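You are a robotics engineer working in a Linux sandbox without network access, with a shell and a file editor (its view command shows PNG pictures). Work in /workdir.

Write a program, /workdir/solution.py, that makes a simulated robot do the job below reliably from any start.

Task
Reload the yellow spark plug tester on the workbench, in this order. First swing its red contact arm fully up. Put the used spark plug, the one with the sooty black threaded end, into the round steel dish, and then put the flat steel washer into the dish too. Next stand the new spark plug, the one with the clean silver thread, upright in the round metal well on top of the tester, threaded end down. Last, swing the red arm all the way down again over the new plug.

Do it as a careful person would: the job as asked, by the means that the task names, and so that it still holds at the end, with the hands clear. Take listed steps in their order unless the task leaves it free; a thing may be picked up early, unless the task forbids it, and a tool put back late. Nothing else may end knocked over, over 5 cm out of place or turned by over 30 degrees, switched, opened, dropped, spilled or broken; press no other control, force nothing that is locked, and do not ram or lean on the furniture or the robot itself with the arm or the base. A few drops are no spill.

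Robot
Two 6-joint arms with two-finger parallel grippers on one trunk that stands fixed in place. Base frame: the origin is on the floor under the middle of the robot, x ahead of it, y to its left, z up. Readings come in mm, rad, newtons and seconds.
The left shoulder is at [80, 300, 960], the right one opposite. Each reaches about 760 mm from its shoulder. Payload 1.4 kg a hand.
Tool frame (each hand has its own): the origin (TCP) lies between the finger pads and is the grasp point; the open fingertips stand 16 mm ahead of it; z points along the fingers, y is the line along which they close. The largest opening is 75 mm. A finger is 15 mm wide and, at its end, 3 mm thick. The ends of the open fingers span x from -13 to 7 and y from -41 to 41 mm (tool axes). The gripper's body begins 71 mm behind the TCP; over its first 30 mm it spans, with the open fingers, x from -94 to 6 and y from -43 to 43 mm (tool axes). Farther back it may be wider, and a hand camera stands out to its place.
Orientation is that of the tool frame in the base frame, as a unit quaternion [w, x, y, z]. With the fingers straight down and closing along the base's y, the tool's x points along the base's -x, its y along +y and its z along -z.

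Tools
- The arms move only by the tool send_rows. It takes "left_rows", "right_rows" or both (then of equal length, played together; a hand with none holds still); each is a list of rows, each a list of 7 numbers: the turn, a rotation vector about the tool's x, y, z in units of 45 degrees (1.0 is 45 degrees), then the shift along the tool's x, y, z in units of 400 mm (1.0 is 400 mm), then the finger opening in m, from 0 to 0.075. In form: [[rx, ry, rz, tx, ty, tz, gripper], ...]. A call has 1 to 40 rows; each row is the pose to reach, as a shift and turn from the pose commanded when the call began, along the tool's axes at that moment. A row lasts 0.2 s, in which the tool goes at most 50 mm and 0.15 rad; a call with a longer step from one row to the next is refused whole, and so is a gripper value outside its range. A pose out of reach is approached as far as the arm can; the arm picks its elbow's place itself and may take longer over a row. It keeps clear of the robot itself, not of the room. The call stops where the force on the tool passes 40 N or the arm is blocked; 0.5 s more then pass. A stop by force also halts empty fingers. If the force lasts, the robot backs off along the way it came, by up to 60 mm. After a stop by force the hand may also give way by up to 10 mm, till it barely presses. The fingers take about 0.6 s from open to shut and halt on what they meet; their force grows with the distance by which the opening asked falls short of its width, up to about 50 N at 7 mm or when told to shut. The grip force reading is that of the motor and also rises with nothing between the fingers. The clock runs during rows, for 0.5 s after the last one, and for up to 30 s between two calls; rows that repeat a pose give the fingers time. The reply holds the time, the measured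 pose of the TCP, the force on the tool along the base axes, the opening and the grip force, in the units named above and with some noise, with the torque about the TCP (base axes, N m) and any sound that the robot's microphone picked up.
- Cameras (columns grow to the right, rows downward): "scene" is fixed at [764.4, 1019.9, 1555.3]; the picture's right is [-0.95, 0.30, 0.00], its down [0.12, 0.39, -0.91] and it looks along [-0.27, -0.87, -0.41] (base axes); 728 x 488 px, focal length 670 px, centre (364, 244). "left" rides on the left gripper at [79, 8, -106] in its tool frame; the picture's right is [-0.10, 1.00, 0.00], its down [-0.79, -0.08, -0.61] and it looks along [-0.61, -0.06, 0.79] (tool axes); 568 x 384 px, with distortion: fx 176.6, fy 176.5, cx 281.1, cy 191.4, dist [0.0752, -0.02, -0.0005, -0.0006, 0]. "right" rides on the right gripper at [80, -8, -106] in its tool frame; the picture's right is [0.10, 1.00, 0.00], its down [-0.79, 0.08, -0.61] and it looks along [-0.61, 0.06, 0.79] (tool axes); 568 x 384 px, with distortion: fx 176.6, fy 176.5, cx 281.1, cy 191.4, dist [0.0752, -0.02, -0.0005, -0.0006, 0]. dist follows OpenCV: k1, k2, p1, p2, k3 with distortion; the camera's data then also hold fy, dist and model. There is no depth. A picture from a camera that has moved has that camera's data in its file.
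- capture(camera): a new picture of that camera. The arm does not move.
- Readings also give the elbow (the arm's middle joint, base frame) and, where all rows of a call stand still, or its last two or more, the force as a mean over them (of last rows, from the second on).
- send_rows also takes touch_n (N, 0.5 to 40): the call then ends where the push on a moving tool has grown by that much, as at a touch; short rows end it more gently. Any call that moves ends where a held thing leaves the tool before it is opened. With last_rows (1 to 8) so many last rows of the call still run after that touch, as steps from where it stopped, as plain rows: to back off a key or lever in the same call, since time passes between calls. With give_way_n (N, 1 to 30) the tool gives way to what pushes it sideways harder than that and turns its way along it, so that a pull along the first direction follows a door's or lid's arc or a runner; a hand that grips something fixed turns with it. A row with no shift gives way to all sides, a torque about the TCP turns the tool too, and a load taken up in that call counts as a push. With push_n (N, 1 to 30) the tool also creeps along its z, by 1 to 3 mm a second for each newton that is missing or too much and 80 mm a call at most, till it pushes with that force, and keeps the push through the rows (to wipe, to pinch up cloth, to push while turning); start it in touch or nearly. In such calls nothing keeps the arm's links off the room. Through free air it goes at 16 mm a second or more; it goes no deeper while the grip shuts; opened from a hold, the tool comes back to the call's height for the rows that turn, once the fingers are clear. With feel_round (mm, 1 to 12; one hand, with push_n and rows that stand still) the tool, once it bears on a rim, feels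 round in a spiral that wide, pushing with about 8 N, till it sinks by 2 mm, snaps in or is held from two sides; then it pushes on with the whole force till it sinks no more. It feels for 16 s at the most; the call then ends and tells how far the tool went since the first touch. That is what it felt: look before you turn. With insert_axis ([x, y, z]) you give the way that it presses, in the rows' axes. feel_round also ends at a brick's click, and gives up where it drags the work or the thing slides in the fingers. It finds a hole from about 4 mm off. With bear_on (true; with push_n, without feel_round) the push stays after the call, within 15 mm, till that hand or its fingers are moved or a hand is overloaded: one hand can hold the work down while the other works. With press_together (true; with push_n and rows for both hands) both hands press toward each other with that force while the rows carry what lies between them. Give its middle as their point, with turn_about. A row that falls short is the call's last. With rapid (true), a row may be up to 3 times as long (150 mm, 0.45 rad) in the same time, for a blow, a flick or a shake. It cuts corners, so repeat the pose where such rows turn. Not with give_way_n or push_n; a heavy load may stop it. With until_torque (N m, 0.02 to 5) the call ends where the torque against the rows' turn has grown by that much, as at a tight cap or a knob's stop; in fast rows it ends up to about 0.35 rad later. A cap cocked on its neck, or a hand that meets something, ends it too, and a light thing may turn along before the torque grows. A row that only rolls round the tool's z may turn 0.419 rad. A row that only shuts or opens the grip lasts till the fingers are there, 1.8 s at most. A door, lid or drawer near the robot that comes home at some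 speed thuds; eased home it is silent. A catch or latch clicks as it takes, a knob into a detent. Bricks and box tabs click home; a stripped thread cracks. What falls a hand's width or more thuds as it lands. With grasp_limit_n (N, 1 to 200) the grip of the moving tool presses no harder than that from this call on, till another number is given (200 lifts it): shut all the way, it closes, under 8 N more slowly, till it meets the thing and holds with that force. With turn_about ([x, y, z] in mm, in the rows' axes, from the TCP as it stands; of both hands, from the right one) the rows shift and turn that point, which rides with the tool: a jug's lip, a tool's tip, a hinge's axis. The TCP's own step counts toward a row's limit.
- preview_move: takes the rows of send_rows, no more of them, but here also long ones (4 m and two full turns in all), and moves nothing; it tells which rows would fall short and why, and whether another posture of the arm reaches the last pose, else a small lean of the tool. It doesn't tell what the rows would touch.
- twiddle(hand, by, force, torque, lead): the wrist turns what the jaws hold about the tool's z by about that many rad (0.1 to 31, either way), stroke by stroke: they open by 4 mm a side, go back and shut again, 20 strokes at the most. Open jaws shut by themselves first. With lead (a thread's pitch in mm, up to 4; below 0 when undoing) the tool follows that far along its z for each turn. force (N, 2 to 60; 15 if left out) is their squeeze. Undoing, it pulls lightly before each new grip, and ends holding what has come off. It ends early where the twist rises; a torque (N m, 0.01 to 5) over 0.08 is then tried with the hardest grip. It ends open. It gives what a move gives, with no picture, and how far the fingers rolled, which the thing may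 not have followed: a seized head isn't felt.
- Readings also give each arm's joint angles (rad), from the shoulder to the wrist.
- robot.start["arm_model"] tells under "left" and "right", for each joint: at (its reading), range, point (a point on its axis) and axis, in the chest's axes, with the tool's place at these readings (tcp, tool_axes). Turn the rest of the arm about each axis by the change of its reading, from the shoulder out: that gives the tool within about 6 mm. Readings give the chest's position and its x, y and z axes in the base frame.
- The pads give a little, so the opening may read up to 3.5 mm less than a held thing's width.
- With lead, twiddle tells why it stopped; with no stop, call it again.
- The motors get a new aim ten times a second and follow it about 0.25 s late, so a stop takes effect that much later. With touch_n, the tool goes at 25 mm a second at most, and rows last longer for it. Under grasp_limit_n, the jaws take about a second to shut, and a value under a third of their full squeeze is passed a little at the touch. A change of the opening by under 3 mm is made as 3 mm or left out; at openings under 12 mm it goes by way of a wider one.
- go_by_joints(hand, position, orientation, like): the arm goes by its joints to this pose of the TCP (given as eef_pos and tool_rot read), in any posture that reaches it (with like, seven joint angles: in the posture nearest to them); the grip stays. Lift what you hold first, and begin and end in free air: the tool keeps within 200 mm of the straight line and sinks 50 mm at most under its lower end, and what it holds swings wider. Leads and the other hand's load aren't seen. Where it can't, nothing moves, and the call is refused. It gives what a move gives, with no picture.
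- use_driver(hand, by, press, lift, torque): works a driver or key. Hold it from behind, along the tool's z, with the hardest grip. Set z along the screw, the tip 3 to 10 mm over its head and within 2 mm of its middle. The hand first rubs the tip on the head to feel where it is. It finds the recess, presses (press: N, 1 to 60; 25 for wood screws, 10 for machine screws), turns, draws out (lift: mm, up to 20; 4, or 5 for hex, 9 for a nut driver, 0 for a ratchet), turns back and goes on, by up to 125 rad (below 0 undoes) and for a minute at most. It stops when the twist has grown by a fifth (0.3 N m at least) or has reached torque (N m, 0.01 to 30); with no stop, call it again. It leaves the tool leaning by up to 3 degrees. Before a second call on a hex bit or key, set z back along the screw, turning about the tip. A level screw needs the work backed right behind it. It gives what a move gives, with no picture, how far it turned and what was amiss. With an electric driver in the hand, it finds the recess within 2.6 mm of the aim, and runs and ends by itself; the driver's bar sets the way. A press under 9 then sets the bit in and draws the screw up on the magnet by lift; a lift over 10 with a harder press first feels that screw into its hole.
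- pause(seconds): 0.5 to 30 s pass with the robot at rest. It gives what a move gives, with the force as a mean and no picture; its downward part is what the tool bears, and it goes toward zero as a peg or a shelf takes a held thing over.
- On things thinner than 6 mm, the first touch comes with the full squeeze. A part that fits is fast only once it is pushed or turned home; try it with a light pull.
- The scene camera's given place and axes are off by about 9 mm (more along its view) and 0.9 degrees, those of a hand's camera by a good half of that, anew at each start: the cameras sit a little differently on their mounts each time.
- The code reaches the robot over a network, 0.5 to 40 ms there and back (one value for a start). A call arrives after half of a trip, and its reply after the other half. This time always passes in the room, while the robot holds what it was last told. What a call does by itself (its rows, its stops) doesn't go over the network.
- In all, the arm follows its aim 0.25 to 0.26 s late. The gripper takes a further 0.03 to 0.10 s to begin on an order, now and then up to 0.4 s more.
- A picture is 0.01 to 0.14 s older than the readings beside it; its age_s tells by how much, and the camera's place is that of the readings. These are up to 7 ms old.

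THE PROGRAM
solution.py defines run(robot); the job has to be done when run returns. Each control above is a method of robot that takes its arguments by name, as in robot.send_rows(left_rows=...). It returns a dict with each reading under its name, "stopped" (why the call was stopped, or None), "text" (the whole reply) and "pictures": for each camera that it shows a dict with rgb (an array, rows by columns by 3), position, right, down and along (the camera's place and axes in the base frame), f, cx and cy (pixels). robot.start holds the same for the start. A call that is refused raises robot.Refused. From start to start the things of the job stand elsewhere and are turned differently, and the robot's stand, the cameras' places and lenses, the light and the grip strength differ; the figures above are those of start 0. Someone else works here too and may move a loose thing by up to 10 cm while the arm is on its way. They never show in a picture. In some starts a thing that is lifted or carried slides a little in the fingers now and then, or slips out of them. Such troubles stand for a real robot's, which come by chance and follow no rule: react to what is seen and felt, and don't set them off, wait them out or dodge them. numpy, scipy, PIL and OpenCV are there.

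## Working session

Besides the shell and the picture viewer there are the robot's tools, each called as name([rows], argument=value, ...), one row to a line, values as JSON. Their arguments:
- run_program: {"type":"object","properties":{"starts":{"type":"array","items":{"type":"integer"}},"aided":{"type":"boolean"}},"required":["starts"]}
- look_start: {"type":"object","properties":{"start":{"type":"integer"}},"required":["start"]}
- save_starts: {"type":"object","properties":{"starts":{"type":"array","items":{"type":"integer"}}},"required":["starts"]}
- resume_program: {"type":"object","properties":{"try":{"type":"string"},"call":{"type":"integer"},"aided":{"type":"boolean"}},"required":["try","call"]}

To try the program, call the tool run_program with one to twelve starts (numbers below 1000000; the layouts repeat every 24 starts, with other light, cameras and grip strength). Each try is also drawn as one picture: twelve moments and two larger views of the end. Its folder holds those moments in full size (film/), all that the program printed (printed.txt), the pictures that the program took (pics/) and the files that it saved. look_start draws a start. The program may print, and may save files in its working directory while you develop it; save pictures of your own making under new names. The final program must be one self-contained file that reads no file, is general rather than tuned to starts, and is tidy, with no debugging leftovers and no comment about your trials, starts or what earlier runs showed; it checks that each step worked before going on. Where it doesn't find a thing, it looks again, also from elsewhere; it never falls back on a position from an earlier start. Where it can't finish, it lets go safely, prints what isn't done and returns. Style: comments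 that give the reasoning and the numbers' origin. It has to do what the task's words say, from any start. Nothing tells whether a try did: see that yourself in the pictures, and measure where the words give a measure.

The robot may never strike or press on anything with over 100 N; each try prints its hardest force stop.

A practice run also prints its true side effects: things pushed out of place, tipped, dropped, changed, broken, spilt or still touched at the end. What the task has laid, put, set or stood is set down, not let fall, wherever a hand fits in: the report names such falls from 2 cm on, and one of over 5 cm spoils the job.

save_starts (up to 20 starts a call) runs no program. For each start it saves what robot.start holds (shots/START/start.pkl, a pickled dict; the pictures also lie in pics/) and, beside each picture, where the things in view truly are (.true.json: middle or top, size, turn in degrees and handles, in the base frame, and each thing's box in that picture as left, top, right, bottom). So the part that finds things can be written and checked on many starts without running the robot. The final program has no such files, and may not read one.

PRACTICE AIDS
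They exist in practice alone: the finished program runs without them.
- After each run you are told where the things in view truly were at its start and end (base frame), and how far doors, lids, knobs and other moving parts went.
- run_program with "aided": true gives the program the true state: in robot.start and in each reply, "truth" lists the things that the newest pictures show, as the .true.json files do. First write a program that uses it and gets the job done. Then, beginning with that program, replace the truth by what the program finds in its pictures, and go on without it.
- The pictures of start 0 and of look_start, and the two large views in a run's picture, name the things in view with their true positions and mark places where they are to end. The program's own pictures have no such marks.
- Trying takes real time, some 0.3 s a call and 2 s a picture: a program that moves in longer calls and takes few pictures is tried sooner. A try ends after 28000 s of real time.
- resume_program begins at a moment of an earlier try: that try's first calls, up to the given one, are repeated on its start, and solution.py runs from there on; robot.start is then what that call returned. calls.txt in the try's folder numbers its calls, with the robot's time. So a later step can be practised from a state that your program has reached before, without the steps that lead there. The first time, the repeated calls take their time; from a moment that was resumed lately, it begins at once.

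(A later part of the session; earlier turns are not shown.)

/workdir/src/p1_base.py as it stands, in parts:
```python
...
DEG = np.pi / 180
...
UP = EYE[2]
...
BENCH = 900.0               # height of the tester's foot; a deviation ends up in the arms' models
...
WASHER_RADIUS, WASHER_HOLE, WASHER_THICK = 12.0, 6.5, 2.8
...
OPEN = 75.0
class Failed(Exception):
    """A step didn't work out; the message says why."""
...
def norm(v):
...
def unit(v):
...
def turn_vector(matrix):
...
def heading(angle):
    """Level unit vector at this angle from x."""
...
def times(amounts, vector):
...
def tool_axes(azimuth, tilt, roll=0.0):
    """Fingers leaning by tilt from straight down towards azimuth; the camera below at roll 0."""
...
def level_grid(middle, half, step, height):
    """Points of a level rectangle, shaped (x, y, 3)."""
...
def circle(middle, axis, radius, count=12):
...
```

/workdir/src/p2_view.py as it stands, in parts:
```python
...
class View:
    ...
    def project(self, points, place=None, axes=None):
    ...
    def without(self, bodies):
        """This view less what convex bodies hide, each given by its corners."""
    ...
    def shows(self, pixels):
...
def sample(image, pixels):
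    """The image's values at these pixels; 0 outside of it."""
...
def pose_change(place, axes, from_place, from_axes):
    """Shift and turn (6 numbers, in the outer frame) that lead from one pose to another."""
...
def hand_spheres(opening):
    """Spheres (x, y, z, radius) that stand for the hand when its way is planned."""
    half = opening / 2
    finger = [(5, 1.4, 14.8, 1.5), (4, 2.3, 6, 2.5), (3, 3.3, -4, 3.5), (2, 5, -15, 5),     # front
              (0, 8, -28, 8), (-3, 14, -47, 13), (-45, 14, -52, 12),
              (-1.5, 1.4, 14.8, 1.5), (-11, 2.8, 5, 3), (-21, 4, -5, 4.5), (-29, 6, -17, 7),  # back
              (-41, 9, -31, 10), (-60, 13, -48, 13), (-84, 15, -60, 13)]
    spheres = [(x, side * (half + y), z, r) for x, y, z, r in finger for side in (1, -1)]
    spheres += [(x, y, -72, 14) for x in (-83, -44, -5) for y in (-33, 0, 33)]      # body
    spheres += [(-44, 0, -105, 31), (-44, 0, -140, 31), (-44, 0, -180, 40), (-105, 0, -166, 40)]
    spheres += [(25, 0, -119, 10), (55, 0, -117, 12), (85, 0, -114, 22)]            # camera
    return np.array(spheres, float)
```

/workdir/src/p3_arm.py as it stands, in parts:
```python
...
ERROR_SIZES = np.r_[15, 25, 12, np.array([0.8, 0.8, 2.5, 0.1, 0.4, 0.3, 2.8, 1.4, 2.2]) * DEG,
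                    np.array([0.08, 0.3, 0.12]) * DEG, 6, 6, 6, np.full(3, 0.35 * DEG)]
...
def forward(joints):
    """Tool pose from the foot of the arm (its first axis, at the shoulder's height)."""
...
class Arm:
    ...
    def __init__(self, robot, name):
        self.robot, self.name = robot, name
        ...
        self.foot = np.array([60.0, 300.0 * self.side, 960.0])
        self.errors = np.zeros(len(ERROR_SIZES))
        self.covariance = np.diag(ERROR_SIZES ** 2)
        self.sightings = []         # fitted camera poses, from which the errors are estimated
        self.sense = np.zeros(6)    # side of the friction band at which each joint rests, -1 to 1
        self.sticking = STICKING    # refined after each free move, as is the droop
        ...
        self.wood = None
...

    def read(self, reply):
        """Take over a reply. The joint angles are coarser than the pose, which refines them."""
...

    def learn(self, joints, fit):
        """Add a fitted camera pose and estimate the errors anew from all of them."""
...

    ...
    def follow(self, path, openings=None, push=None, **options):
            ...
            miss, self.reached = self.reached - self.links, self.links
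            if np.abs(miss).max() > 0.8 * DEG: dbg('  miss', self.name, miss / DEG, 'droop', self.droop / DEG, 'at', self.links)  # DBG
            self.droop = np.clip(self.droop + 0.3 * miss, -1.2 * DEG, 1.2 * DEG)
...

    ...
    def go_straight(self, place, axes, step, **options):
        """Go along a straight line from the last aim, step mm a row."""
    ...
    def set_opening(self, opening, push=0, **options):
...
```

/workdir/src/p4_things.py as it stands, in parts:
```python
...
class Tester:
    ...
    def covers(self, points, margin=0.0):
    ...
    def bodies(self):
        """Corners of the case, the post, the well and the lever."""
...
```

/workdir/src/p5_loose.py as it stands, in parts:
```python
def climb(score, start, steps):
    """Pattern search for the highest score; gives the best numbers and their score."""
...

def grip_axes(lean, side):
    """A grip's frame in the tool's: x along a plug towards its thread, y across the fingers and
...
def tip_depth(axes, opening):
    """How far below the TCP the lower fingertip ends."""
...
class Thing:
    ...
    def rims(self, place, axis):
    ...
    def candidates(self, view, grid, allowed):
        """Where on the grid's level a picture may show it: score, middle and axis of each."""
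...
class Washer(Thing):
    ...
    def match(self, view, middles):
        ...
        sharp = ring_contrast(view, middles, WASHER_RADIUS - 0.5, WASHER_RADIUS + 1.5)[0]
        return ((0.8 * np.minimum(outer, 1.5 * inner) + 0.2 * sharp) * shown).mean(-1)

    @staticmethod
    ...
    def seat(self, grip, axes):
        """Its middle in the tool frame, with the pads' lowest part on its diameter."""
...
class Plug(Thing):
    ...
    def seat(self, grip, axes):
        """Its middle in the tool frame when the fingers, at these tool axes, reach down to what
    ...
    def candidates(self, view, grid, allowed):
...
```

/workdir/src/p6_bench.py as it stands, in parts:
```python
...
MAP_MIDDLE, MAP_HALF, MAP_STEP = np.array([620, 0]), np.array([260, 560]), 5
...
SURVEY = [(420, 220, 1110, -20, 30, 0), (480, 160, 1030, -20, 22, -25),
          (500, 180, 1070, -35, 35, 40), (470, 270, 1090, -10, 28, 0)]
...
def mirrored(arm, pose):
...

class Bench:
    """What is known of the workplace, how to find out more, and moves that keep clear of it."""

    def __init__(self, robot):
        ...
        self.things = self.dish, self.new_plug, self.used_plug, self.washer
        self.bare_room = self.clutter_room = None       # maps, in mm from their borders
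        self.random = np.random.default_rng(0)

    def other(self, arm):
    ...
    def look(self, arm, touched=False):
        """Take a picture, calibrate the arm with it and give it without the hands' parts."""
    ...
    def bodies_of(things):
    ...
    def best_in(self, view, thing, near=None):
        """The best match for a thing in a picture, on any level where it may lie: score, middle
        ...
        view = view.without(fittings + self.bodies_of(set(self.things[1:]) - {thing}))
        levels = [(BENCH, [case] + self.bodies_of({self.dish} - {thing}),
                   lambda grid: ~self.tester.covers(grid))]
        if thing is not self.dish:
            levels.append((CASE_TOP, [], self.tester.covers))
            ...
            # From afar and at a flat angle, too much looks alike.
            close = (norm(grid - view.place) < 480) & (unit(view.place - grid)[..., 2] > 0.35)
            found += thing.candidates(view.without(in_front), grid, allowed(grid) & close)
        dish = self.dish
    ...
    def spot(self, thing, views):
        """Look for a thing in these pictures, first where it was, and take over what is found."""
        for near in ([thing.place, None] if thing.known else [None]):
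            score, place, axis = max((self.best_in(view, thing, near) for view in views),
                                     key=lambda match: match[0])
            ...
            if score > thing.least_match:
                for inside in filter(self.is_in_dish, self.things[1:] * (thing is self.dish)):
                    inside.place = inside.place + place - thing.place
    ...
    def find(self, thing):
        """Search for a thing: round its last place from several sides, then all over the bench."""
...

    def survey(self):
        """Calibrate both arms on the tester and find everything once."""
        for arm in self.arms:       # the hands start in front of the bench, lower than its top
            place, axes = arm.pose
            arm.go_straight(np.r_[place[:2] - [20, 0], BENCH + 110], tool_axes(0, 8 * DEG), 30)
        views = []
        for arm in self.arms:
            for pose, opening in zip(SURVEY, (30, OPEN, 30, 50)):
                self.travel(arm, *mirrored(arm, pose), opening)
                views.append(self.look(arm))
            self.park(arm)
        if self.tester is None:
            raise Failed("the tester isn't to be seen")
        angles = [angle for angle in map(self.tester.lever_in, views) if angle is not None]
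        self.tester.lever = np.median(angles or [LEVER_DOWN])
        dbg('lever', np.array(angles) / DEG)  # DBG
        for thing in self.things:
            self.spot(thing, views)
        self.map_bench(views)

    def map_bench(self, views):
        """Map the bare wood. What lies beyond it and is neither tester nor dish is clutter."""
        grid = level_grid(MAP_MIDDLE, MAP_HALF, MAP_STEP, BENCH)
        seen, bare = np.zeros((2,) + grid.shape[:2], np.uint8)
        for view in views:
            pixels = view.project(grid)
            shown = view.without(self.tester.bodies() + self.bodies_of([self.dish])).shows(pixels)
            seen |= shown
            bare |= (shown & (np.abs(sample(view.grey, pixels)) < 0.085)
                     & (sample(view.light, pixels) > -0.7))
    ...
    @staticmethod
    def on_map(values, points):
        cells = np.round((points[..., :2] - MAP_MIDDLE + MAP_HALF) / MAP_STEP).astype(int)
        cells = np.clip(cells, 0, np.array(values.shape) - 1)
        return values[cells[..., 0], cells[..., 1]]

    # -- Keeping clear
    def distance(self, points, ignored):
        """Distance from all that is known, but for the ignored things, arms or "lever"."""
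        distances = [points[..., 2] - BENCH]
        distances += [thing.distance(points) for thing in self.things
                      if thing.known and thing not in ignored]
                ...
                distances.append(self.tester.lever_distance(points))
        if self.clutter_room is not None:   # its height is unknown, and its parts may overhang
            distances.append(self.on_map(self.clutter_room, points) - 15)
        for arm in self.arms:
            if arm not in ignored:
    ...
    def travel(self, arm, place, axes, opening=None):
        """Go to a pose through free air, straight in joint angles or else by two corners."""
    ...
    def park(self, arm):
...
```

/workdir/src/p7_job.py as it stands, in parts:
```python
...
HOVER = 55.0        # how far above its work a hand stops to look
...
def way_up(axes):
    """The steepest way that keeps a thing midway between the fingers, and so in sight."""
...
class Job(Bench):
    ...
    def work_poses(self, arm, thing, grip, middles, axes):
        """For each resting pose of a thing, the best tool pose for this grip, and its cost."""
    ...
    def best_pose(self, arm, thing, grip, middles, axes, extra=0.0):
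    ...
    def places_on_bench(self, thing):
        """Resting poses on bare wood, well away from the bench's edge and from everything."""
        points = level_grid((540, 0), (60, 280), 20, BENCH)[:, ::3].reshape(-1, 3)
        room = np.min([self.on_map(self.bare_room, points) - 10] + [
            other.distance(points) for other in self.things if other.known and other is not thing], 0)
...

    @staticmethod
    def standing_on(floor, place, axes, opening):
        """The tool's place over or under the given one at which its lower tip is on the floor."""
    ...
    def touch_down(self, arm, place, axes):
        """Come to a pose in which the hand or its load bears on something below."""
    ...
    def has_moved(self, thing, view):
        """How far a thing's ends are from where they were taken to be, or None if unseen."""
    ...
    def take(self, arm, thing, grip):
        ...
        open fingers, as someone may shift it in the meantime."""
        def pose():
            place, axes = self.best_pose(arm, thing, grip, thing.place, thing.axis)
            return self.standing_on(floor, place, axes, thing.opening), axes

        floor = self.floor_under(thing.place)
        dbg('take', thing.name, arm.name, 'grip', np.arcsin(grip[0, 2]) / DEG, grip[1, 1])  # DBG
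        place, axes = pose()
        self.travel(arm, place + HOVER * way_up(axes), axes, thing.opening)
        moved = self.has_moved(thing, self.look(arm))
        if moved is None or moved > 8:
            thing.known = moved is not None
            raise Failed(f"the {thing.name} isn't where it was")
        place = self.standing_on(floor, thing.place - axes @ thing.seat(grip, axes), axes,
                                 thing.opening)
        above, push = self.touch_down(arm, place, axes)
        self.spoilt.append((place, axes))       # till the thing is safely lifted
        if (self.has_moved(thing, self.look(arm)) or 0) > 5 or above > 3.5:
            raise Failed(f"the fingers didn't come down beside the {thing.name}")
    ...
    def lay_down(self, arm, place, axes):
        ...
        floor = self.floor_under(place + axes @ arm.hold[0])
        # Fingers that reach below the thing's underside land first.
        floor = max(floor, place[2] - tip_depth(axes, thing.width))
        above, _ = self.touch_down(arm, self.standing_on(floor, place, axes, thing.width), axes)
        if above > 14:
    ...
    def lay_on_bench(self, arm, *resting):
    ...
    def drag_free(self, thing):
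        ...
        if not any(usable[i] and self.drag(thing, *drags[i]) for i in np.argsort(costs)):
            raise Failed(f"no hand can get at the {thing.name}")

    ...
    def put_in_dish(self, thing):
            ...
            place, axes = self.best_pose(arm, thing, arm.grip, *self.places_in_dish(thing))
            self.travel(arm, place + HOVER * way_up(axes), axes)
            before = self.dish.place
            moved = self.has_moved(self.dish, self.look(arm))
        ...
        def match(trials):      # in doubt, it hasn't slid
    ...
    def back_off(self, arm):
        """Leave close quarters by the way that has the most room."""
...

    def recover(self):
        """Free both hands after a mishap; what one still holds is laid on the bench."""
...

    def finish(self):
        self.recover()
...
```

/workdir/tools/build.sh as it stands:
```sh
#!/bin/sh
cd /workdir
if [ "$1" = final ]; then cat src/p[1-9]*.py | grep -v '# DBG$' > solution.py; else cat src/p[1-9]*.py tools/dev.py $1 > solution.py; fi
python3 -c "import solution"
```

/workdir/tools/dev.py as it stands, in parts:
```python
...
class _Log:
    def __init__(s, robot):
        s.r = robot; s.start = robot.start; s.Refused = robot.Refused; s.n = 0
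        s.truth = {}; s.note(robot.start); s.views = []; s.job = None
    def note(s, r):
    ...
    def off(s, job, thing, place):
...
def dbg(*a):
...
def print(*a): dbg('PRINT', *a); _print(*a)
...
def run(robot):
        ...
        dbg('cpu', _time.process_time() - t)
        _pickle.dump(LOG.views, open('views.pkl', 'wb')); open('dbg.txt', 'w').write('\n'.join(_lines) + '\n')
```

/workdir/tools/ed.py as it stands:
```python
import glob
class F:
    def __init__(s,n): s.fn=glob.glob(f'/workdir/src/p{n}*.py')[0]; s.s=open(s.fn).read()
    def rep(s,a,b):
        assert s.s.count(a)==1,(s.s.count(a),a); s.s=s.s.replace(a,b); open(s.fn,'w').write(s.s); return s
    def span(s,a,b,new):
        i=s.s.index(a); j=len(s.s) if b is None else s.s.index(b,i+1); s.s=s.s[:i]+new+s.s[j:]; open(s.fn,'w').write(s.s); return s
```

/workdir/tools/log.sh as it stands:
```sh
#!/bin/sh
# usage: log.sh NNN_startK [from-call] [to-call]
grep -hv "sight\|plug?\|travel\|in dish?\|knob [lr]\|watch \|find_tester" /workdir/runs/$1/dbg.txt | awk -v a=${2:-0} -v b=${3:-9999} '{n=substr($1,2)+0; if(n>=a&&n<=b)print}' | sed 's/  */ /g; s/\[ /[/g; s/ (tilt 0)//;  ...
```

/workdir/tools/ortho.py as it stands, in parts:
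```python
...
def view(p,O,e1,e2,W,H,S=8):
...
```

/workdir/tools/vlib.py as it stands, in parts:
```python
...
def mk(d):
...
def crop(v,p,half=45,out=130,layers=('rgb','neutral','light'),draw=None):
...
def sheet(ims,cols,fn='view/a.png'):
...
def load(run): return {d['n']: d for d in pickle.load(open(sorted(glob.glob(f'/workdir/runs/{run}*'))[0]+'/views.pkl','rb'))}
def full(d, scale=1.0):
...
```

View /workdir/view/a.png

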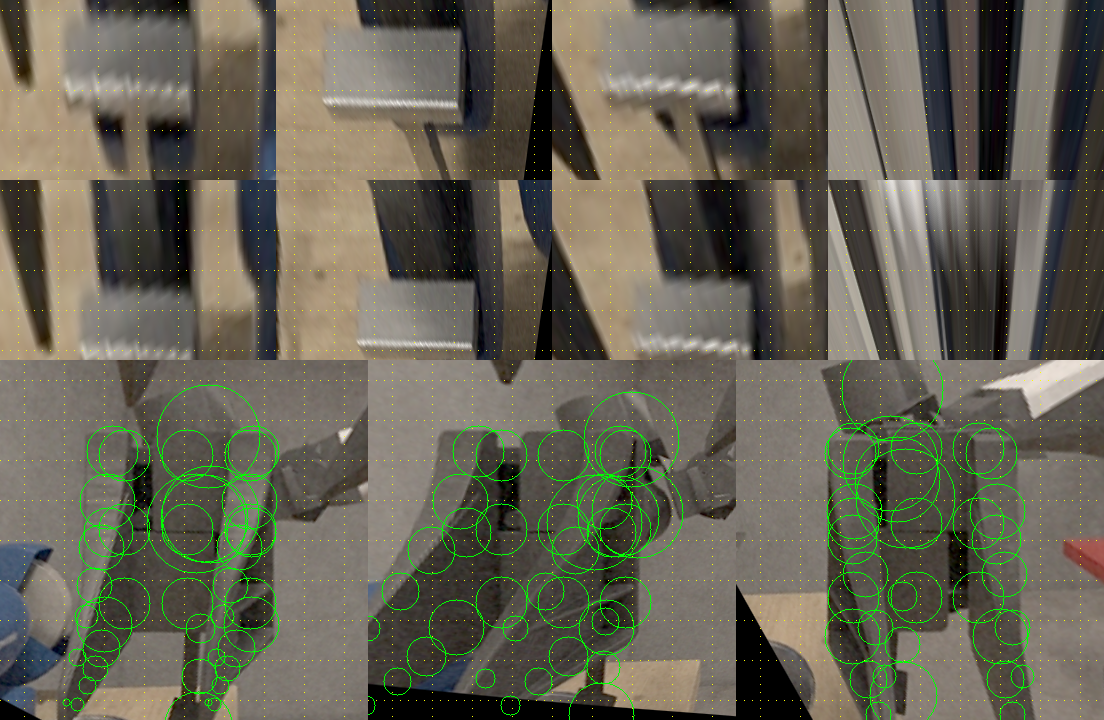

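```bash
cd /workdir && python3 - <<'E'
exec(open('/workdir/tools/ed.py').read())
F(2).rep("(-41, 9, -31, 10), (-60, 13, -48, 13), (-84, 15, -60, 13)]","(-41, 9, -29, 10), (-60, 14, -43, 13), (-84, 15, -56, 13)]")
E
cat > tools/wedge.py <<'E'
exec(open('/workdir/tools/vlib.py').read())
def ring_edges(view, middles, radius):
    spokes = heading(np.arange(24)*15*DEG); ring = middles[...,None,:] + radius*spokes
    across, along = (sum((sample(l, view.project(ring + step)) - sample(l, view.project(ring - step)))**2 for l in (view.light,2.5*view.grey)) for step in (1.2*spokes, 1.2*np.cross(UP, spokes)))
    return ((across - along)/(across+along+0.08**2) * view.shows(view.project(ring))).mean(-1)
def es(v,m): return np.minimum(ring_edges(v,m,12),ring_edges(v,m,6.5))
W=Washer('w'); rows=[]
for run in sorted(x.split('/')[-1] for x in glob.glob('runs/01[789]_*')):
    for n,d in load(run).items():
        p=d['mine'].get('washer')
        if p is None or p[2]>905 or d['arms']['right'][2]=='washer' or d['arms']['left'][2]=='washer': continue
        v=mk(d); p=p+[0,0,0.4]; dist=norm(p-v.place)
        if dist>400 or v.shows(v.project(circle(p,UP,14))).mean()<0.9: continue
        t=Tester(*d['tester']); v=v.without(t.bodies())
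        if v.shows(v.project(circle(p,UP,14))).mean()<0.9: continue
        g=level_grid(p,(70,70),1.5,p[2]); s=es(v,g); near=norm(g-p)<7
        m,sc=climb(lambda t:es(v,t),g[near][s[near].argmax()],[1,1,0]); mc,cs=climb(lambda t:W.match(v,t),p,[2,2,0])
        rows.append((dist,unit(v.place-p)[2],cs,sc,s[norm(g-p)>10].max(),norm(m-p),norm(mc-p),norm(m-mc)))
rows=np.array(rows); np.set_printoptions(precision=2)
for lo,hi in ((0,160),(160,230),(230,300),(300,400)):
    r=rows[(rows[:,0]>lo)&(rows[:,0]<=hi)]; print(lo,hi,len(r))
    for k,name in ((2,'colour'),(3,'edge'),(4,'edge elsewhere'),(5,'err edge'),(6,'err col'),(7,'diff')): print('  ',name,np.percentile(r[:,k],[0,10,50,90,100]))
print(rows[rows[:,2]<0.45])
E
python3 tools/wedge.py
```

```text
0 160 21
   colour [0.01 0.07 0.86 0.95 0.98]
   edge [0.48 0.58 0.86 0.92 0.97]
   edge elsewhere [0.17 0.17 0.2  0.27 0.59]
   err edge [0.53 1.   2.81 5.1  7.67]
   err col [0.71 0.76 2.39 4.95 8.86]
   diff [0.   0.18 0.62 2.36 2.92]
160 230 36
   colour [0.04 0.12 0.9  0.96 0.98]
   edge [0.36 0.46 0.85 0.92 0.95]
   edge elsewhere [0.12 0.15 0.21 0.25 0.31]
   err edge [0.25 0.53 0.97 2.86 3.13]
   err col [0.25 0.56 1.05 1.96 3.27]
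   diff [0.06 0.16 0.77 2.11 3.49]
230 300 26
   colour [0.54 0.69 0.86 0.93 0.95]
   edge [0.67 0.78 0.87 0.94 0.97]
   edge elsewhere [0.09 0.12 0.17 0.22 0.29]
   err edge [0.25 0.46 1.05 1.66 2.05]
   err col [0.12 0.33 0.89 1.32 2.14]
   diff [0.06 0.16 0.52 1.   1.56]
300 400 49
   colour [0.   0.05 0.64 0.81 0.86]
   edge [0.01 0.4  0.63 0.82 0.88]
   edge elsewhere [0.06 0.11 0.17 0.23 0.39]
   err edge [0.06 0.59 1.56 4.22 7.8 ]
   err col [0.25 0.52 1.01 5.35 8.41]
   diff [0.12 0.45 0.95 5.65 6.85]
[[393.72   0.66   0.17   0.77   0.23   0.14   2.     2.06]
 [353.08   0.61   0.06   0.82   0.19   0.79   6.29   5.5 ]
 [393.45   0.62   0.34   0.82   0.25   0.58   1.12   0.78]
 [181.19   0.7    0.39   0.78   0.21   0.88   1.01   1.79]
 [149.93   0.49   0.07   0.48   0.21   3.5    0.75   2.92]
 [361.08   0.62   0.17   0.66   0.12   0.25   3.64   3.58]
 [320.01   0.42   0.4    0.52   0.11   1.19   1.07   0.42]
 [140.71   0.69   0.01   0.7    0.2    1.01   2.03   2.8 ]
 [132.34   0.27   0.07   0.58   0.24   4.85   3.4    2.  ]
 [140.32   0.28   0.11   0.78   0.17   3.5    3.76   2.09]
 [375.07   0.58   0.04   0.63   0.14   0.06   6.31   6.32]
 [174.8    0.75   0.11   0.53   0.26   1.35   1.23   2.57]
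 [169.97   0.73   0.04   0.36   0.24   1.95   1.74   3.49]
 [177.98   0.75   0.17   0.57   0.19   1.04   1.03   2.04]
 [171.79   0.75   0.11   0.46   0.23   3.13   1.79   1.34]
 [176.58   0.76   0.14   0.46   0.22   0.99   1.18   2.17]
 [178.25   0.78   0.21   0.43   0.23   0.79   0.95   1.74]
 [174.79   0.75   0.2    0.54   0.22   1.21   0.71   1.51]
 [177.28   0.75   0.13   0.46   0.21   0.98   1.25   2.17]
 [174.83   0.77   0.16   0.4    0.22   0.77   1.15   1.88]
 [177.46   0.76   0.12   0.46   0.21   2.61   1.15   1.46]
 [395.7    0.48   0.01   0.01   0.17   7.41   5.55   6.48]
 [354.46   0.62   0.02   0.03   0.16   3.42   8.41   6.12]
 [319.09   0.68   0.01   0.09   0.2    6.39   1.01   6.67]
 [137.89   0.23   0.31   0.55   0.59   6.82   8.86   2.03]
 [374.93   0.6    0.     0.03   0.06   7.8    2.     6.85]
 [385.4    0.51   0.37   0.65   0.17   1.43   1.75   1.77]]
```

```bash
cd /workdir && python3 - <<'E'
exec(open('/workdir/tools/ed.py').read())
F(5).rep('''def grip_axes(lean, side):''','''def ring_edges(view, middles, radius):
    """How well the picture's edges follow a level circle, up to 1. Slopes are taken in square
    cells of 2.4 mm round it."""
    spokes = heading(np.linspace(0, 2 * np.pi, round(2 * np.pi * radius / 2.4) + 1))
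    pixels = view.project(middles[..., None, None, :] + times(radius + np.array([-1.2, 1.2]),
                                                              spokes[:, None]))
    layers = np.array([sample(view.light, pixels), 2.5 * sample(view.grey, pixels)])
    across = np.diff(layers[..., 1:, :] + layers[..., :-1, :])[..., 0] / 2
    across, along = (across ** 2).sum(0), (np.diff(layers.mean(-1)) ** 2).sum(0)
    return ((across - along) / (across + along + 0.065 ** 2)       # wood grain stays below
            * view.shows(pixels[..., 1:, 1, :])).mean(-1)


def grip_axes(lean, side):''')
F(5).rep('''        return ((0.8 * np.minimum(outer, 1.5 * inner) + 0.2 * sharp) * shown).mean(-1)
''','''        colour = ((0.8 * np.minimum(outer, 1.5 * inner) + 0.2 * sharp) * shown).mean(-1)
        # Where it mirrors the yellow tester, it has the wood's colour and only its edges show.
        edges = np.minimum(*(ring_edges(view, middles, r) for r in (WASHER_RADIUS, WASHER_HOLE)))
        return np.maximum(colour, edges) + 0.25 * np.minimum(colour, edges)
''')
E
cat > tools/wedge.py <<'E'
exec(open('/workdir/tools/vlib.py').read())
W=Washer('w'); rows=[]; t0=time.time()
for run in sorted(x.split('/')[-1] for x in glob.glob('runs/01[789]_*')):
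    for n,d in load(run).items():
        p=d['mine'].get('washer')
        if p is None or p[2]>905 or d['arms']['right'][2]=='washer' or d['arms']['left'][2]=='washer': continue
        v=mk(d); p=p+[0,0,0.4]; dist=norm(p-v.place)
        t=Tester(*d['tester']); v=v.without(t.bodies())
        if dist>400 or v.shows(v.project(circle(p,UP,14))).mean()<0.9 or unit(v.place-p)[2]<0.35: continue
        g=level_grid(p+np.random.uniform(-2,2,3),(70,70),W.grid_step,p[2]); c=list(W.candidates(v,g,g[...,0]>0))
        a=max([(s,norm(m-p)) for s,m,_ in c if norm(m-p)<7]+[(0,0)]); b=max([s for s,m,_ in c if norm(m-p)>=7]+[0])
        rows.append((dist,a[0],a[1],b))
rows=np.array(rows); np.set_printoptions(precision=2)
for lo,hi in ((0,230),(230,400)):
    r=rows[(rows[:,0]>lo)&(rows[:,0]<=hi)]; print(lo,hi,len(r))
    for k,name in ((1,'score'),(2,'err'),(3,'elsewhere')): print('  ',name,np.percentile(r[:,k],[0,10,50,90,100]))
print(rows[rows[:,1]<0.6].T,time.time()-t0)
E
python3 tools/wedge.py
```

```text
0 230 51
   score [0.41 0.55 1.15 1.2  1.23]
   err [0.28 0.51 1.2  3.1  5.02]
   elsewhere [0.   0.16 0.24 0.3  0.38]
230 400 75
   score [0.   0.62 0.95 1.16 1.2 ]
   err [0.   0.29 0.99 1.92 5.91]
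   elsewhere [0.   0.   0.18 0.26 0.94]
[[378.85 149.93 389.16 387.57 174.8  169.97 171.79 176.58 178.25 177.28 174.83 177.46 395.7  354.46 319.09 308.46 374.93]
 [  0.6    0.48   0.58   0.6    0.59   0.55   0.47   0.55   0.57   0.41   0.59   0.55   0.     0.     0.     0.     0.  ]
 [  2.19   3.1    1.19   2.24   0.89   2.21   2.18   1.01   0.55   2.22   0.59   2.3    0.     0.     0.     0.     0.  ]
 [  0.18   0.3    0.     0.17   0.27   0.25   0.28   0.29   0.38   0.32   0.24   0.31   0.18   0.19   0.2    0.94   0.  ]] 15.53777527809143
```

```bash
cd /workdir && tools/log.sh 019_start7 96 134 | cut -c1-170 | grep -v "in dish\|down "; python3 - <<'E'
exec(open('/workdir/tools/vlib.py').read())
V=load('019_start7'); ims=[]
for n in sorted(V)[-3:]:
    d=V[n]; v=mk(d); p=d['mine']['new plug']; print(n,d['hand'],d['truth']['new spark plug'])
    ims.append(crop(v,p,60,260,('rgb',))[::-1,::-1])
sheet(ims,3)
E
```

```text
[99] spot new plug 0.78 [562.1 202. 910.5] off [-0.9 -0.5 0.5] (tilt 90)
[99] spot new plug 0.78 [562.1 202.8 910.5] off [-0.9 0.3 0.5] (tilt 90)
[101] spot new plug 1.38 [563.7 202.8 910.5] off [0.7 0.3 0.5] (tilt 90)
[101] plan new plug first 0.36 last 0.01 direct 0.37 relayed 6.73
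[101] take new plug left grip -10.00 1.00
[101] pose left cost 0.36 [561.2 195.7 918.3] z [2.6 1.6 -9.5] lean 15.00 room 0.17
[103] spot new plug 1.20 [561.7 202.5 910.5] off [-1.3 -0. 0.5] (tilt 90)
[109] spot new plug 1.12 [561.2 205. 910.5] off [-1.8 2.4 0.5] (tilt 90)
[110] closing [-3.4 -0.3 0.2] [-0.9 0.1 -0.2]
[111] closed 11.40 seat [5.7 0. 9.1] seen [8.4 2.4 10.1] tip -0.11
[112] STOPPED stopped in row 8 (left hand): the held thing left the tool
[112] PRINT Trying to stand the new plug in the well: the new plug slipped out of the fingers.
[115] spot new plug 1.43 [548. 189.8 910.5] off [-0.2 0.6 0.5] (tilt 90)
[115] plan new plug first 1.09 last 0.01 direct 2.20 relayed 7.79
[115] take new plug left grip -25.00 1.00
[115] pose left cost 1.81 [545.1 179. 918.1] z [3.4 4.3 -8.4] lean 22.50 room 0.17
[117] spot new plug 1.18 [544. 190.1 910.5] off [-4.2 0.8 0.5] (tilt 90)
[123] spot new plug 1.22 [543.6 190.3 910.5] off [-4.6 1. 0.5] (tilt 90)
[124] closing [-1.3 0.2 0.8] [-0.2 -0.1 -0.4]
[125] closed 11.60 seat [6.3 0. 12. ] seen [5.8 -0.1 12.9] tip 0.92
[126] pose left cost 0.02 [627.9 -13.4 1004.3] z [8.8 -2.3 -4.2] lean 0.00 room 0.21
[128] miss right [0.2 -1.5 2.7 -0.6 -0.5 -0.4] droop [0.1 0.2 -0.4 -0.1 0.1 -0.1] at [0.2 0.4 1.3 0.5 -0.7 -1.3]
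[131] hold [-4.6 -31.1 8.1] 0.37 off [-0.1 -0.5 1.5] (tilt 32) tilt 30.71
[131] PRINT Trying to stand the new plug in the well: the left hand can't get there with the new plug.
[133] miss left [0.1 0.4 -1. 0.3 0. 0.2] droop [0. 0. 0.1 -0.2 -0. -0.1] at [-0.6 0.5 1.3 0.3 -0.3 -0.2]
[134] PRINT Trying to stand the new plug in the well: the left hand can't get there with the new plug.
129 right {'name': 'new spark plug', 'centre': [629.0, -16.0, 1040.0], 'size': [24.0, 21.0, 67.0], 'yaw': 74.0, 'tilt': 32, 'foot_top_z': [1006.0, 1074.0]}
130 left {'name': 'new spark plug', 'centre': [629.0, -16.0, 1040.0], 'size': [24.0, 21.0, 67.0], 'yaw': 74.0, 'tilt': 32, 'foot_top_z': [1006.0, 1074.0]}
131 right {'name': 'new spark plug', 'centre': [629.0, -16.0, 1040.0], 'size': [24.0, 21.0, 67.0], 'yaw': 74.0, 'tilt': 32, 'foot_top_z': [1006.0, 1074.0]}
```

View /workdir/view/a.png

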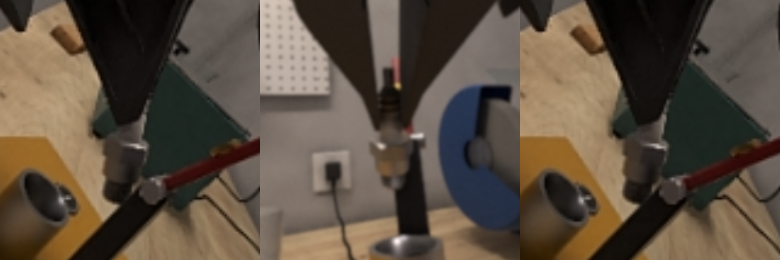

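```bash
cd /workdir && python3 - <<'E'
import glob,re
import numpy as np
for f in sorted(glob.glob('runs/019_*/dbg.txt')):
    L=open(f).read().split('\n')
    for i,l in enumerate(L):
        if ' miss ' in l:
            m=np.array(re.findall(r'\[([^\]]*)\]',l)[1].split(),float)
            if abs(m).max()>1.15: print(f[9:16],l[:150],'<<',L[i-1][:60])
E
```

```text
start0/ [56]   miss right [-0. 0.9 -1.7 0.6 0.1 -0. ] droop [-0.1 -0.1 -0. 0.3 -0.1 -0. ] at [ 0.6 0.7 1. 0.7 -0. 1.2] << [55]   spot used plug 1.47 [557. 58.6 970.5] off [0.5 0.1 0.
start11 [31]   miss right [ 0. -0.3 1.3 -0.3 -0. -0.2] droop [ 0. 0.1 -0.3 0.1 0. 0.2] at [ 0.6 0.7 0.7 1.1 0.1 -0.4] << [30] travel right [ 522.4 -39.1 1045.7] ways 1 spare 7.92
start11 [136]   miss right [-0. 0.9 -1.6 0.8 -0. 0.1] droop [ 0. -0. 0.1 -0.2 -0.1 0. ] at [ 0.5 0.7 0.8 0.9 -0.1 -1. ] << [135] travel right [ 553.1 -30.3 1035.6] ways 151 spare 15.4
start11 [156]   miss right [-0.1 0.2 -1. 1.3 -0.1 -0.4] droop [ 0.1 -0. -0.1 -0. 0.1 0.1] at [0.6 0.8 0.7 1.2 0.4 0.1] << [155] travel right [ 494.6 -71.7 1024.8] ways 1 spare 8.19
start13 [44]   miss right [ 0.1 0.4 -1.2 0.8 -0. -0. ] droop [-0. -0.3 0.4 -0.3 -0.3 -0. ] at [-0.1 0.7 1. 0.8 -0.1 -0.1] << [43] travel right [ 582. -328.6 989.4] ways 151 spare 0.00
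start13 [114]   miss left [ 0.1 -1.6 3.6 -1.3 -0.1 -0.2] droop [ 0. -0. 0. -0.3 -0. 0.2] at [-0.2 0.8 0.8 0.9 0. -0.1] << [113] travel left [597.8 211.1 974.7] ways 1 spare 24.79
start13 [127]   miss left [ 0.1 -0.1 1.2 -0.4 0. 0.2] droop [ 0. -1. 1.2 -0.5 -0. -0.1] at [-0.2 0.8 1. 0.8 0. -0.2] << [126] closed 11.40 seat [9.8 0. 2.4] seen [ 8.5 -0.9 3.6] ti
start13 [135]   miss left [ 0. -0.4 1.5 -0.5 -0.1 -0.1] droop [ 0. -1.1 1.2 -0.5 0.1 -0. ] at [-0.3 0.7 0.9 1.4 -0.6 -1.5] << [133]   down 1.40 0.40 -0.08 [ 0.7 -0.7]
start13 [138]   miss left [-0. -1.2 3.1 -1.1 0.1 0.2] droop [ 0. -1.2 1.2 -0.6 0. -0.1] at [-0.2 0.9 0.6 1.3 -0.1 -0.2] << [137] travel left [545.4 202.1 953.9] ways 1 spare 16.36
start13 [140]   miss left [ 0.2 -0.8 1.6 -0.5 0.5 0.1] droop [-0. -1.2 1.2 -1. 0.1 0. ] at [-0. 0.7 0.9 1.3 0.2 -1.2] << [139] travel left [510.6 213. 975.4] ways 1 spare 3.69
start13 [143]   miss left [-0. -0.2 1.2 -0.3 -0. 0. ] droop [ 0.1 -1.2 1.2 -0.9 0.2 0.1] at [-0. 0.7 1. 1.2 0.3 -1.2] << [141]   spot new plug 1.18 [523. 199.8 910.5] off [0.2 0.5 0
start13 [144]   miss left [-0.1 -0. 1.3 -0.5 -0. 0. ] droop [ 0.1 -1.2 1.2 -1. 0.2 0.1] at [-0. 0.7 1. 1.2 0.3 -1.2] << [143]   miss left [-0. -0.2 1.2 -0.3 -0. 0. ] droop [ 0.1 -1
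start13 [152]   miss left [-0. -0.4 2. -0.1 -0.1 0. ] droop [ 0. -1.2 1.2 -1. 0.2 0.1] at [-0. 0.7 1. 1.2 0.2 -1.2] << [151] closed 11.40 seat [5.7 0. 9.2] seen [ 7.3 1.1 10.1] ti
start13 [178]   miss left [-0.1 -0.1 0.6 -1.3 0.3 0.2] droop [-0.1 -0.7 0.8 0. -0.1 -0.1] at [-0.6 0.5 1.2 0.1 -0. 0. ] << [177] travel left [ 579.9 -23.3 1101.7] ways 1 spare -0.09
start13 [181]   miss left [ 0. -0.7 1.6 -0.9 0.1 -0. ] droop [-0.1 -0.8 1.2 -0.6 -0. -0. ] at [-0.6 0.8 0.8 0.2 -0. 0. ] << [178]   miss left [-0.1 -0.1 0.6 -1.3 0.3 0.2] droop [-0.1 -
start13 [191]   miss left [-0.1 -0.2 0.3 1.2 -0. -0.1] droop [-0. -1. 1.2 -0.9 -0. -0. ] at [-0.6 0.2 1.6 0.2 -0. 0. ] << [189] swung 13.60 [-1.3 -0.5 -0.5]
start7/ [74]   miss right [-0.1 0.5 -1.3 1. -0.1 -0.2] droop [ 0.1 0. -0.1 -0.1 0.1 -0. ] at [0.1 0.6 1. 1.2 0.4 0.9] << [72]   down 1.40 0.24 0.10 [0.5 0.6]
start7/ [128]   miss right [ 0.2 -1.5 2.7 -0.6 -0.5 -0.4] droop [ 0.1 0.2 -0.4 -0.1 0.1 -0.1] at [ 0.2 0.4 1.3 0.5 -0.7 -1.3] << [127] travel right [ 589.5 -101.9 1089.6] ways 1 spare 16.85
```

```bash
cd /workdir && python3 - <<'E'
exec(open('/workdir/tools/vlib.py').read())
import re
for f in sorted(glob.glob('runs/019_*/dbg.txt')):
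    L=open(f).read().split('\n')
    for i,l in enumerate(L):
        if ' miss ' in l and ('start13' in f or 'start11' in f):
            n,m,d,at=[np.array(x.split(),float) for x in re.findall(r'\[([^\]]*)\]',l)]
            c=pose_change(*forward(at),*forward(at+(m+d)*DEG))
            print(f[14:16],int(n[0]),l.split()[2][0],c[:3],c[3:]/DEG,end=' | ')
E
```

```text
11 18 r [ 1.1  1.  -1.6] [ 0.1 -0.1  0.1] | 11 30 l [-3.9 -0.7 -1.2] [0.  0.  0.1] | 11 31 r [1.3 0.9 3.8] [ 0.3 -0.5  0. ] | 11 92 l [1.8 0.9 0.4] [ 0.  -0.6  0.1] | 11 103 l [ 1.  -1.  -1.6] [-0.1  0.3  0.1] | 11 105 l [1.5 0.1 2.7] [-0.4 -0.8 -0.1] | 11 136 r [-1.9 -1.4  0.3] [-0.1 -0.1  0. ] | 11 156 r [ 1.7  1.4 -2.8] [ 0.4 -0.4 -0.3] | 13 43 r [ 0.   1.1 -5.2] [-0.7  0.4 -0. ] | 13 44 r [-0.9 -1.8 -3.2] [-0.2  0.2 -0.3] | 13 60 r [-0.2 -0.4  3.3] [-0.1  0.   0. ] | 13 97 r [-1.1  1.1 -3.2] [0.1 0.3 0.1] | 13 114 l [ 4.7 -2.2  4.2] [-0.2 -0.4 -0.2] | 13 116 l [ 5.2 -1.  -2.1] [ 0.  -0.2 -0.1] | 13 127 l [ 4.9 -2.   2.7] [-0.1 -0.4 -0. ] | 13 135 l [ 4.8 -1.5  0.9] [-0.  -0.1 -0.1] | 13 138 l [ 5.4 -0.9 -0.4] [ 0.  -0.2  0.1] | 13 140 l [ 3.7 -0.1 -3.6] [0.6 0.7 0. ] | 13 143 l [ 3.8 -0.3 -0.1] [0.2 0.2 0. ] | 13 144 l [3.1 0.5 1.8] [0.2 0.2 0.1] | 13 152 l [7.1 0.2 2.6] [ 0.1 -0.5  0.1] | 13 158 l [ 4.1 -0.1 -1.5] [ 0.5  0.1 -0.2] | 13 172 l [ 5.3 -0.3  2. ] [ 0.1 -0.9  0.1] | 13 175 r [ 0.4 -0.6 -5.1] [-0.1  0.3 -0. ] | 13 178 l [ 3.   1.2 -1.9] [0.4 0.6 0.4] | 13 181 l [ 3.6 -0.7 -0.1] [0.1 0.2 0.2] | 13 191 l [ 6.2 -3.1  2.4] [-0.3 -0.5  0.1] | 13 192 l [ 2.7  0.5 -0.1] [-0.  -0.3 -0. ] | 
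```

```bash
cd /workdir && ls runs/019_start13; python3 - <<'E'
exec(open('/workdir/tools/ed.py').read())
F(3).rep('''        self.errors = np.zeros(len(ERROR_SIZES))
        self.covariance = np.diag(ERROR_SIZES ** 2)
        self.sightings = []         # fitted camera poses, from which the errors are estimated
''','''        self.forget_errors()
''')
F(3).rep('''    def learn(self, joints, fit):''','''    def forget_errors(self):
        self.errors, self.covariance = np.zeros(len(ERROR_SIZES)), np.diag(ERROR_SIZES ** 2)
        self.sightings = []         # fitted camera poses, from which the errors are estimated

    def learn(self, joints, fit):''')
F(3).rep('''            if np.abs(miss).max() > 0.8 * DEG: dbg(''','''            LOG.moves.append((self.name, LOG.n, self.command, self.links, self.sense, miss, self.aim))  # DBG
            if np.abs(miss).max() > 1.5 * DEG: dbg(''')

F(6).rep('''        levels = [(BENCH, [case] + self.bodies_of({self.dish} - {thing}),
                   lambda grid: ~self.tester.covers(grid))]
''','''        levels = [(BENCH, [case] + self.bodies_of({self.dish} - {thing}),
                   lambda grid: ~self.tester.covers(grid) & (on_map(self.clutter_room, grid) > 15))]
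''')
F(6).rep('''            close = (norm(grid - view.place) < 480) & (unit(view.place - grid)[..., 2] > 0.35)
''','''            close = ((norm(grid - view.place) < 480)
                     & (unit(view.place - grid)[..., 2] > (0.2 if thing is self.dish else 0.35)))
''')
F(6).span('''            score, place, axis = max((self.best_in(view, thing, near) for view in views),''','''                for inside in filter''','''            matches = [self.best_in(view, thing, near) for view in views]
            # What several pictures agree on outweighs a chance likeness in one.
            good = [match for match in matches if match[0] > thing.least_match]
            score, place, axis = max(good or matches, key=lambda match: match[0] + sum(
                other[0] for other in good if norm(other[1] - match[1]) < 15))
            dbg('  spot', thing.name, score, place, 'off', LOG.off(self, thing, place))  # DBG
            if score > thing.least_match:
''')
F(6).span('''    def survey(self):''','''    def map_bench''','''    def survey(self):
        """Calibrate both arms on the tester and find everything once. If this has to be done
        again, the hands look from other places."""
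        stray = self.surveyed * np.array([15, 50, 15, 12, 4, 10])
        self.surveyed, self.tester, views = True, None, []
        for arm in self.arms:
            arm.forget_errors()
            place = arm.pose[0]
            if place[2] < BENCH + 50:   # the hands start in front of the bench, below its top
                arm.go_straight(np.r_[place[:2] - [20, 0], BENCH + 110], tool_axes(0, 8 * DEG), 30)
        for arm in self.arms:
            for pose, opening in zip(SURVEY, (30, OPEN, 30, 50)):
                self.travel(arm, *mirrored(arm, pose + stray * self.random.uniform(-1, 1, 6)),
                            opening)
                views.append(self.look(arm))
            self.park(arm)
        angles = [angle for angle in map(self.tester.lever_in, views)
                  if angle is not None] if self.tester else []
        dbg('lever', np.array(angles) / DEG)  # DBG
        if len(angles) < 2:
            raise Failed("the tester with its red arm isn't to be seen")
        self.tester.lever = np.median(angles)
        if not self.spot(self.dish, views):
            self.find(self.dish)
        self.map_bench(views)
        for thing in self.things[1:]:
            self.spot(thing, views)

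''')
F(6).span('''    @staticmethod
    def on_map(values, points):''','''    # -- Keeping clear''','')
F(6).rep('''class Bench:
''','''def on_map(values, points):
    cells = np.round((points[..., :2] - MAP_MIDDLE + MAP_HALF) / MAP_STEP).astype(int)
    cells = np.clip(cells, 0, np.array(values.shape) - 1)
    return values[cells[..., 0], cells[..., 1]]


class Bench:
''')
F(6).rep('''        self.bare_room = self.clutter_room = None       # maps, in mm from their borders
''','''        self.bare_room = self.clutter_room = np.full((1, 1), np.inf)    # maps, mm from borders
        self.surveyed = False
''')
F(6).rep('''        distances = [points[..., 2] - BENCH]
''','''        # The clutter's height is unknown, and its parts may overhang.
        distances = [points[..., 2] - BENCH, on_map(self.clutter_room, points) - 15]
''')
F(6).rep('''        if self.clutter_room is not None:   # its height is unknown, and its parts may overhang
            distances.append(self.on_map(self.clutter_room, points) - 15)
''','')
s=open('src/p7_job.py').read().replace('self.on_map(','on_map('); open('src/p7_job.py','w').write(s)

F(7).rep('''        moved = self.has_moved(thing, self.look(arm))
        if moved is None or moved > 8:
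            thing.known = moved is not None
            raise Failed(f"the {thing.name} isn't where it was")
        place = self.standing_on(floor, thing.place - axes @ thing.seat(grip, axes), axes,
                                 thing.opening)
        above, push = self.touch_down(arm, place, axes)
        self.spoilt.append((place, axes))       # till the thing is safely lifted
''','''        moved = self.has_moved(thing, self.look(arm))
        if moved is None or moved > 8:
            thing.known = moved is not None
            raise Failed(f"the {thing.name} isn't where it was")
        place = self.standing_on(floor, thing.place - axes @ thing.seat(grip, axes), axes,
                                 thing.opening)
        above, push = self.touch_down(arm, place, axes)
''')
F(7).rep('''        def pose():
            place, axes = self.best_pose(arm, thing, grip, thing.place, thing.axis)
            return self.standing_on(floor, place, axes, thing.opening), axes

        floor =''','''        floor =''')
F(7).rep('''        place, axes = pose()
        self.travel(arm, place + HOVER * way_up(axes), axes, thing.opening)
''','''        place, axes = self.best_pose(arm, thing, grip, thing.place, thing.axis)
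        self.spoilt.append((place, axes))       # till the thing is safely lifted
        place = self.standing_on(floor, place, axes, thing.opening)
        self.travel(arm, place + HOVER * way_up(axes), axes, thing.opening)
''')
F(7).rep('''        # Fingers that reach below the thing's underside land first.
        floor = max(floor, place[2] - tip_depth(axes, thing.width))
''','''        # The lower of thing and fingertips lands first; from here on, floor is that of the tips.
        floor += max(0, -(thing.rims(*arm.hold) @ axes[2]).min() - 1 - tip_depth(axes, thing.width))
''')
F(7).rep('''            self.travel(arm, place + HOVER * way_up(axes), axes)
            before = self.dish.place''','''            self.travel(arm, place + 44 * way_up(axes), axes)       # little higher than the rim
            before = self.dish.place''')
F(7).rep('''            raise Failed(f"no hand can get at the {thing.name}")''','''            thing.known = False     # it may have been mistaken
            raise Failed(f"no hand can get at the {thing.name}")''')
F(7).span('''    def recover(self):''','''    def finish(self):''','''    def put_back(self, arm):
        """Lay what a hand holds on the bench. A plug may have turned so far in the fingers that
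        no pose lays it flat; then the nearest grip that works stands in, and one end lands first."""
        thing = arm.held
        *resting, extra = self.places_on_bench(thing)
        self.park(self.other(arm))
        arm.grip = min([arm.grip] + [grip for grip, _ in thing.grips], key=lambda grip: (
            30 * norm(turn_vector(grip.T @ arm.grip))
            + (self.work_poses(arm, thing, grip, *resting)[0] + extra).min(initial=np.inf)))
        self.lay_on_bench(arm, *resting, extra)
        thing.known = False

    def recover(self):
        """Free both hands after a mishap."""
        for arm in self.arms:
            if arm.held:
                arm.set_opening(0)
            if not arm.held and arm.asked_opening < 25:
                arm.set_opening(arm.opening + 22)
            self.back_off(arm)
        for arm in self.arms:
            if arm.held:
                self.put_back(arm)

''')
F(7).rep('tries=6','tries=10')
s=open('tools/dev.py').read()
s=s.replace("s.views = []; s.job = None","s.views = []; s.moves = []").replace("_pickle.dump(LOG.views, open('views.pkl', 'wb'));","_pickle.dump(LOG.views, open('views.pkl', 'wb')); _pickle.dump(LOG.moves, open('moves.pkl', 'wb'));")
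open('tools/dev.py','w').write(s)
E
sh tools/build.sh
```

```text
calls.txt
dbg.txt
film
film.png
map.png
pics
printed.txt
solution.py
views.pkl
```

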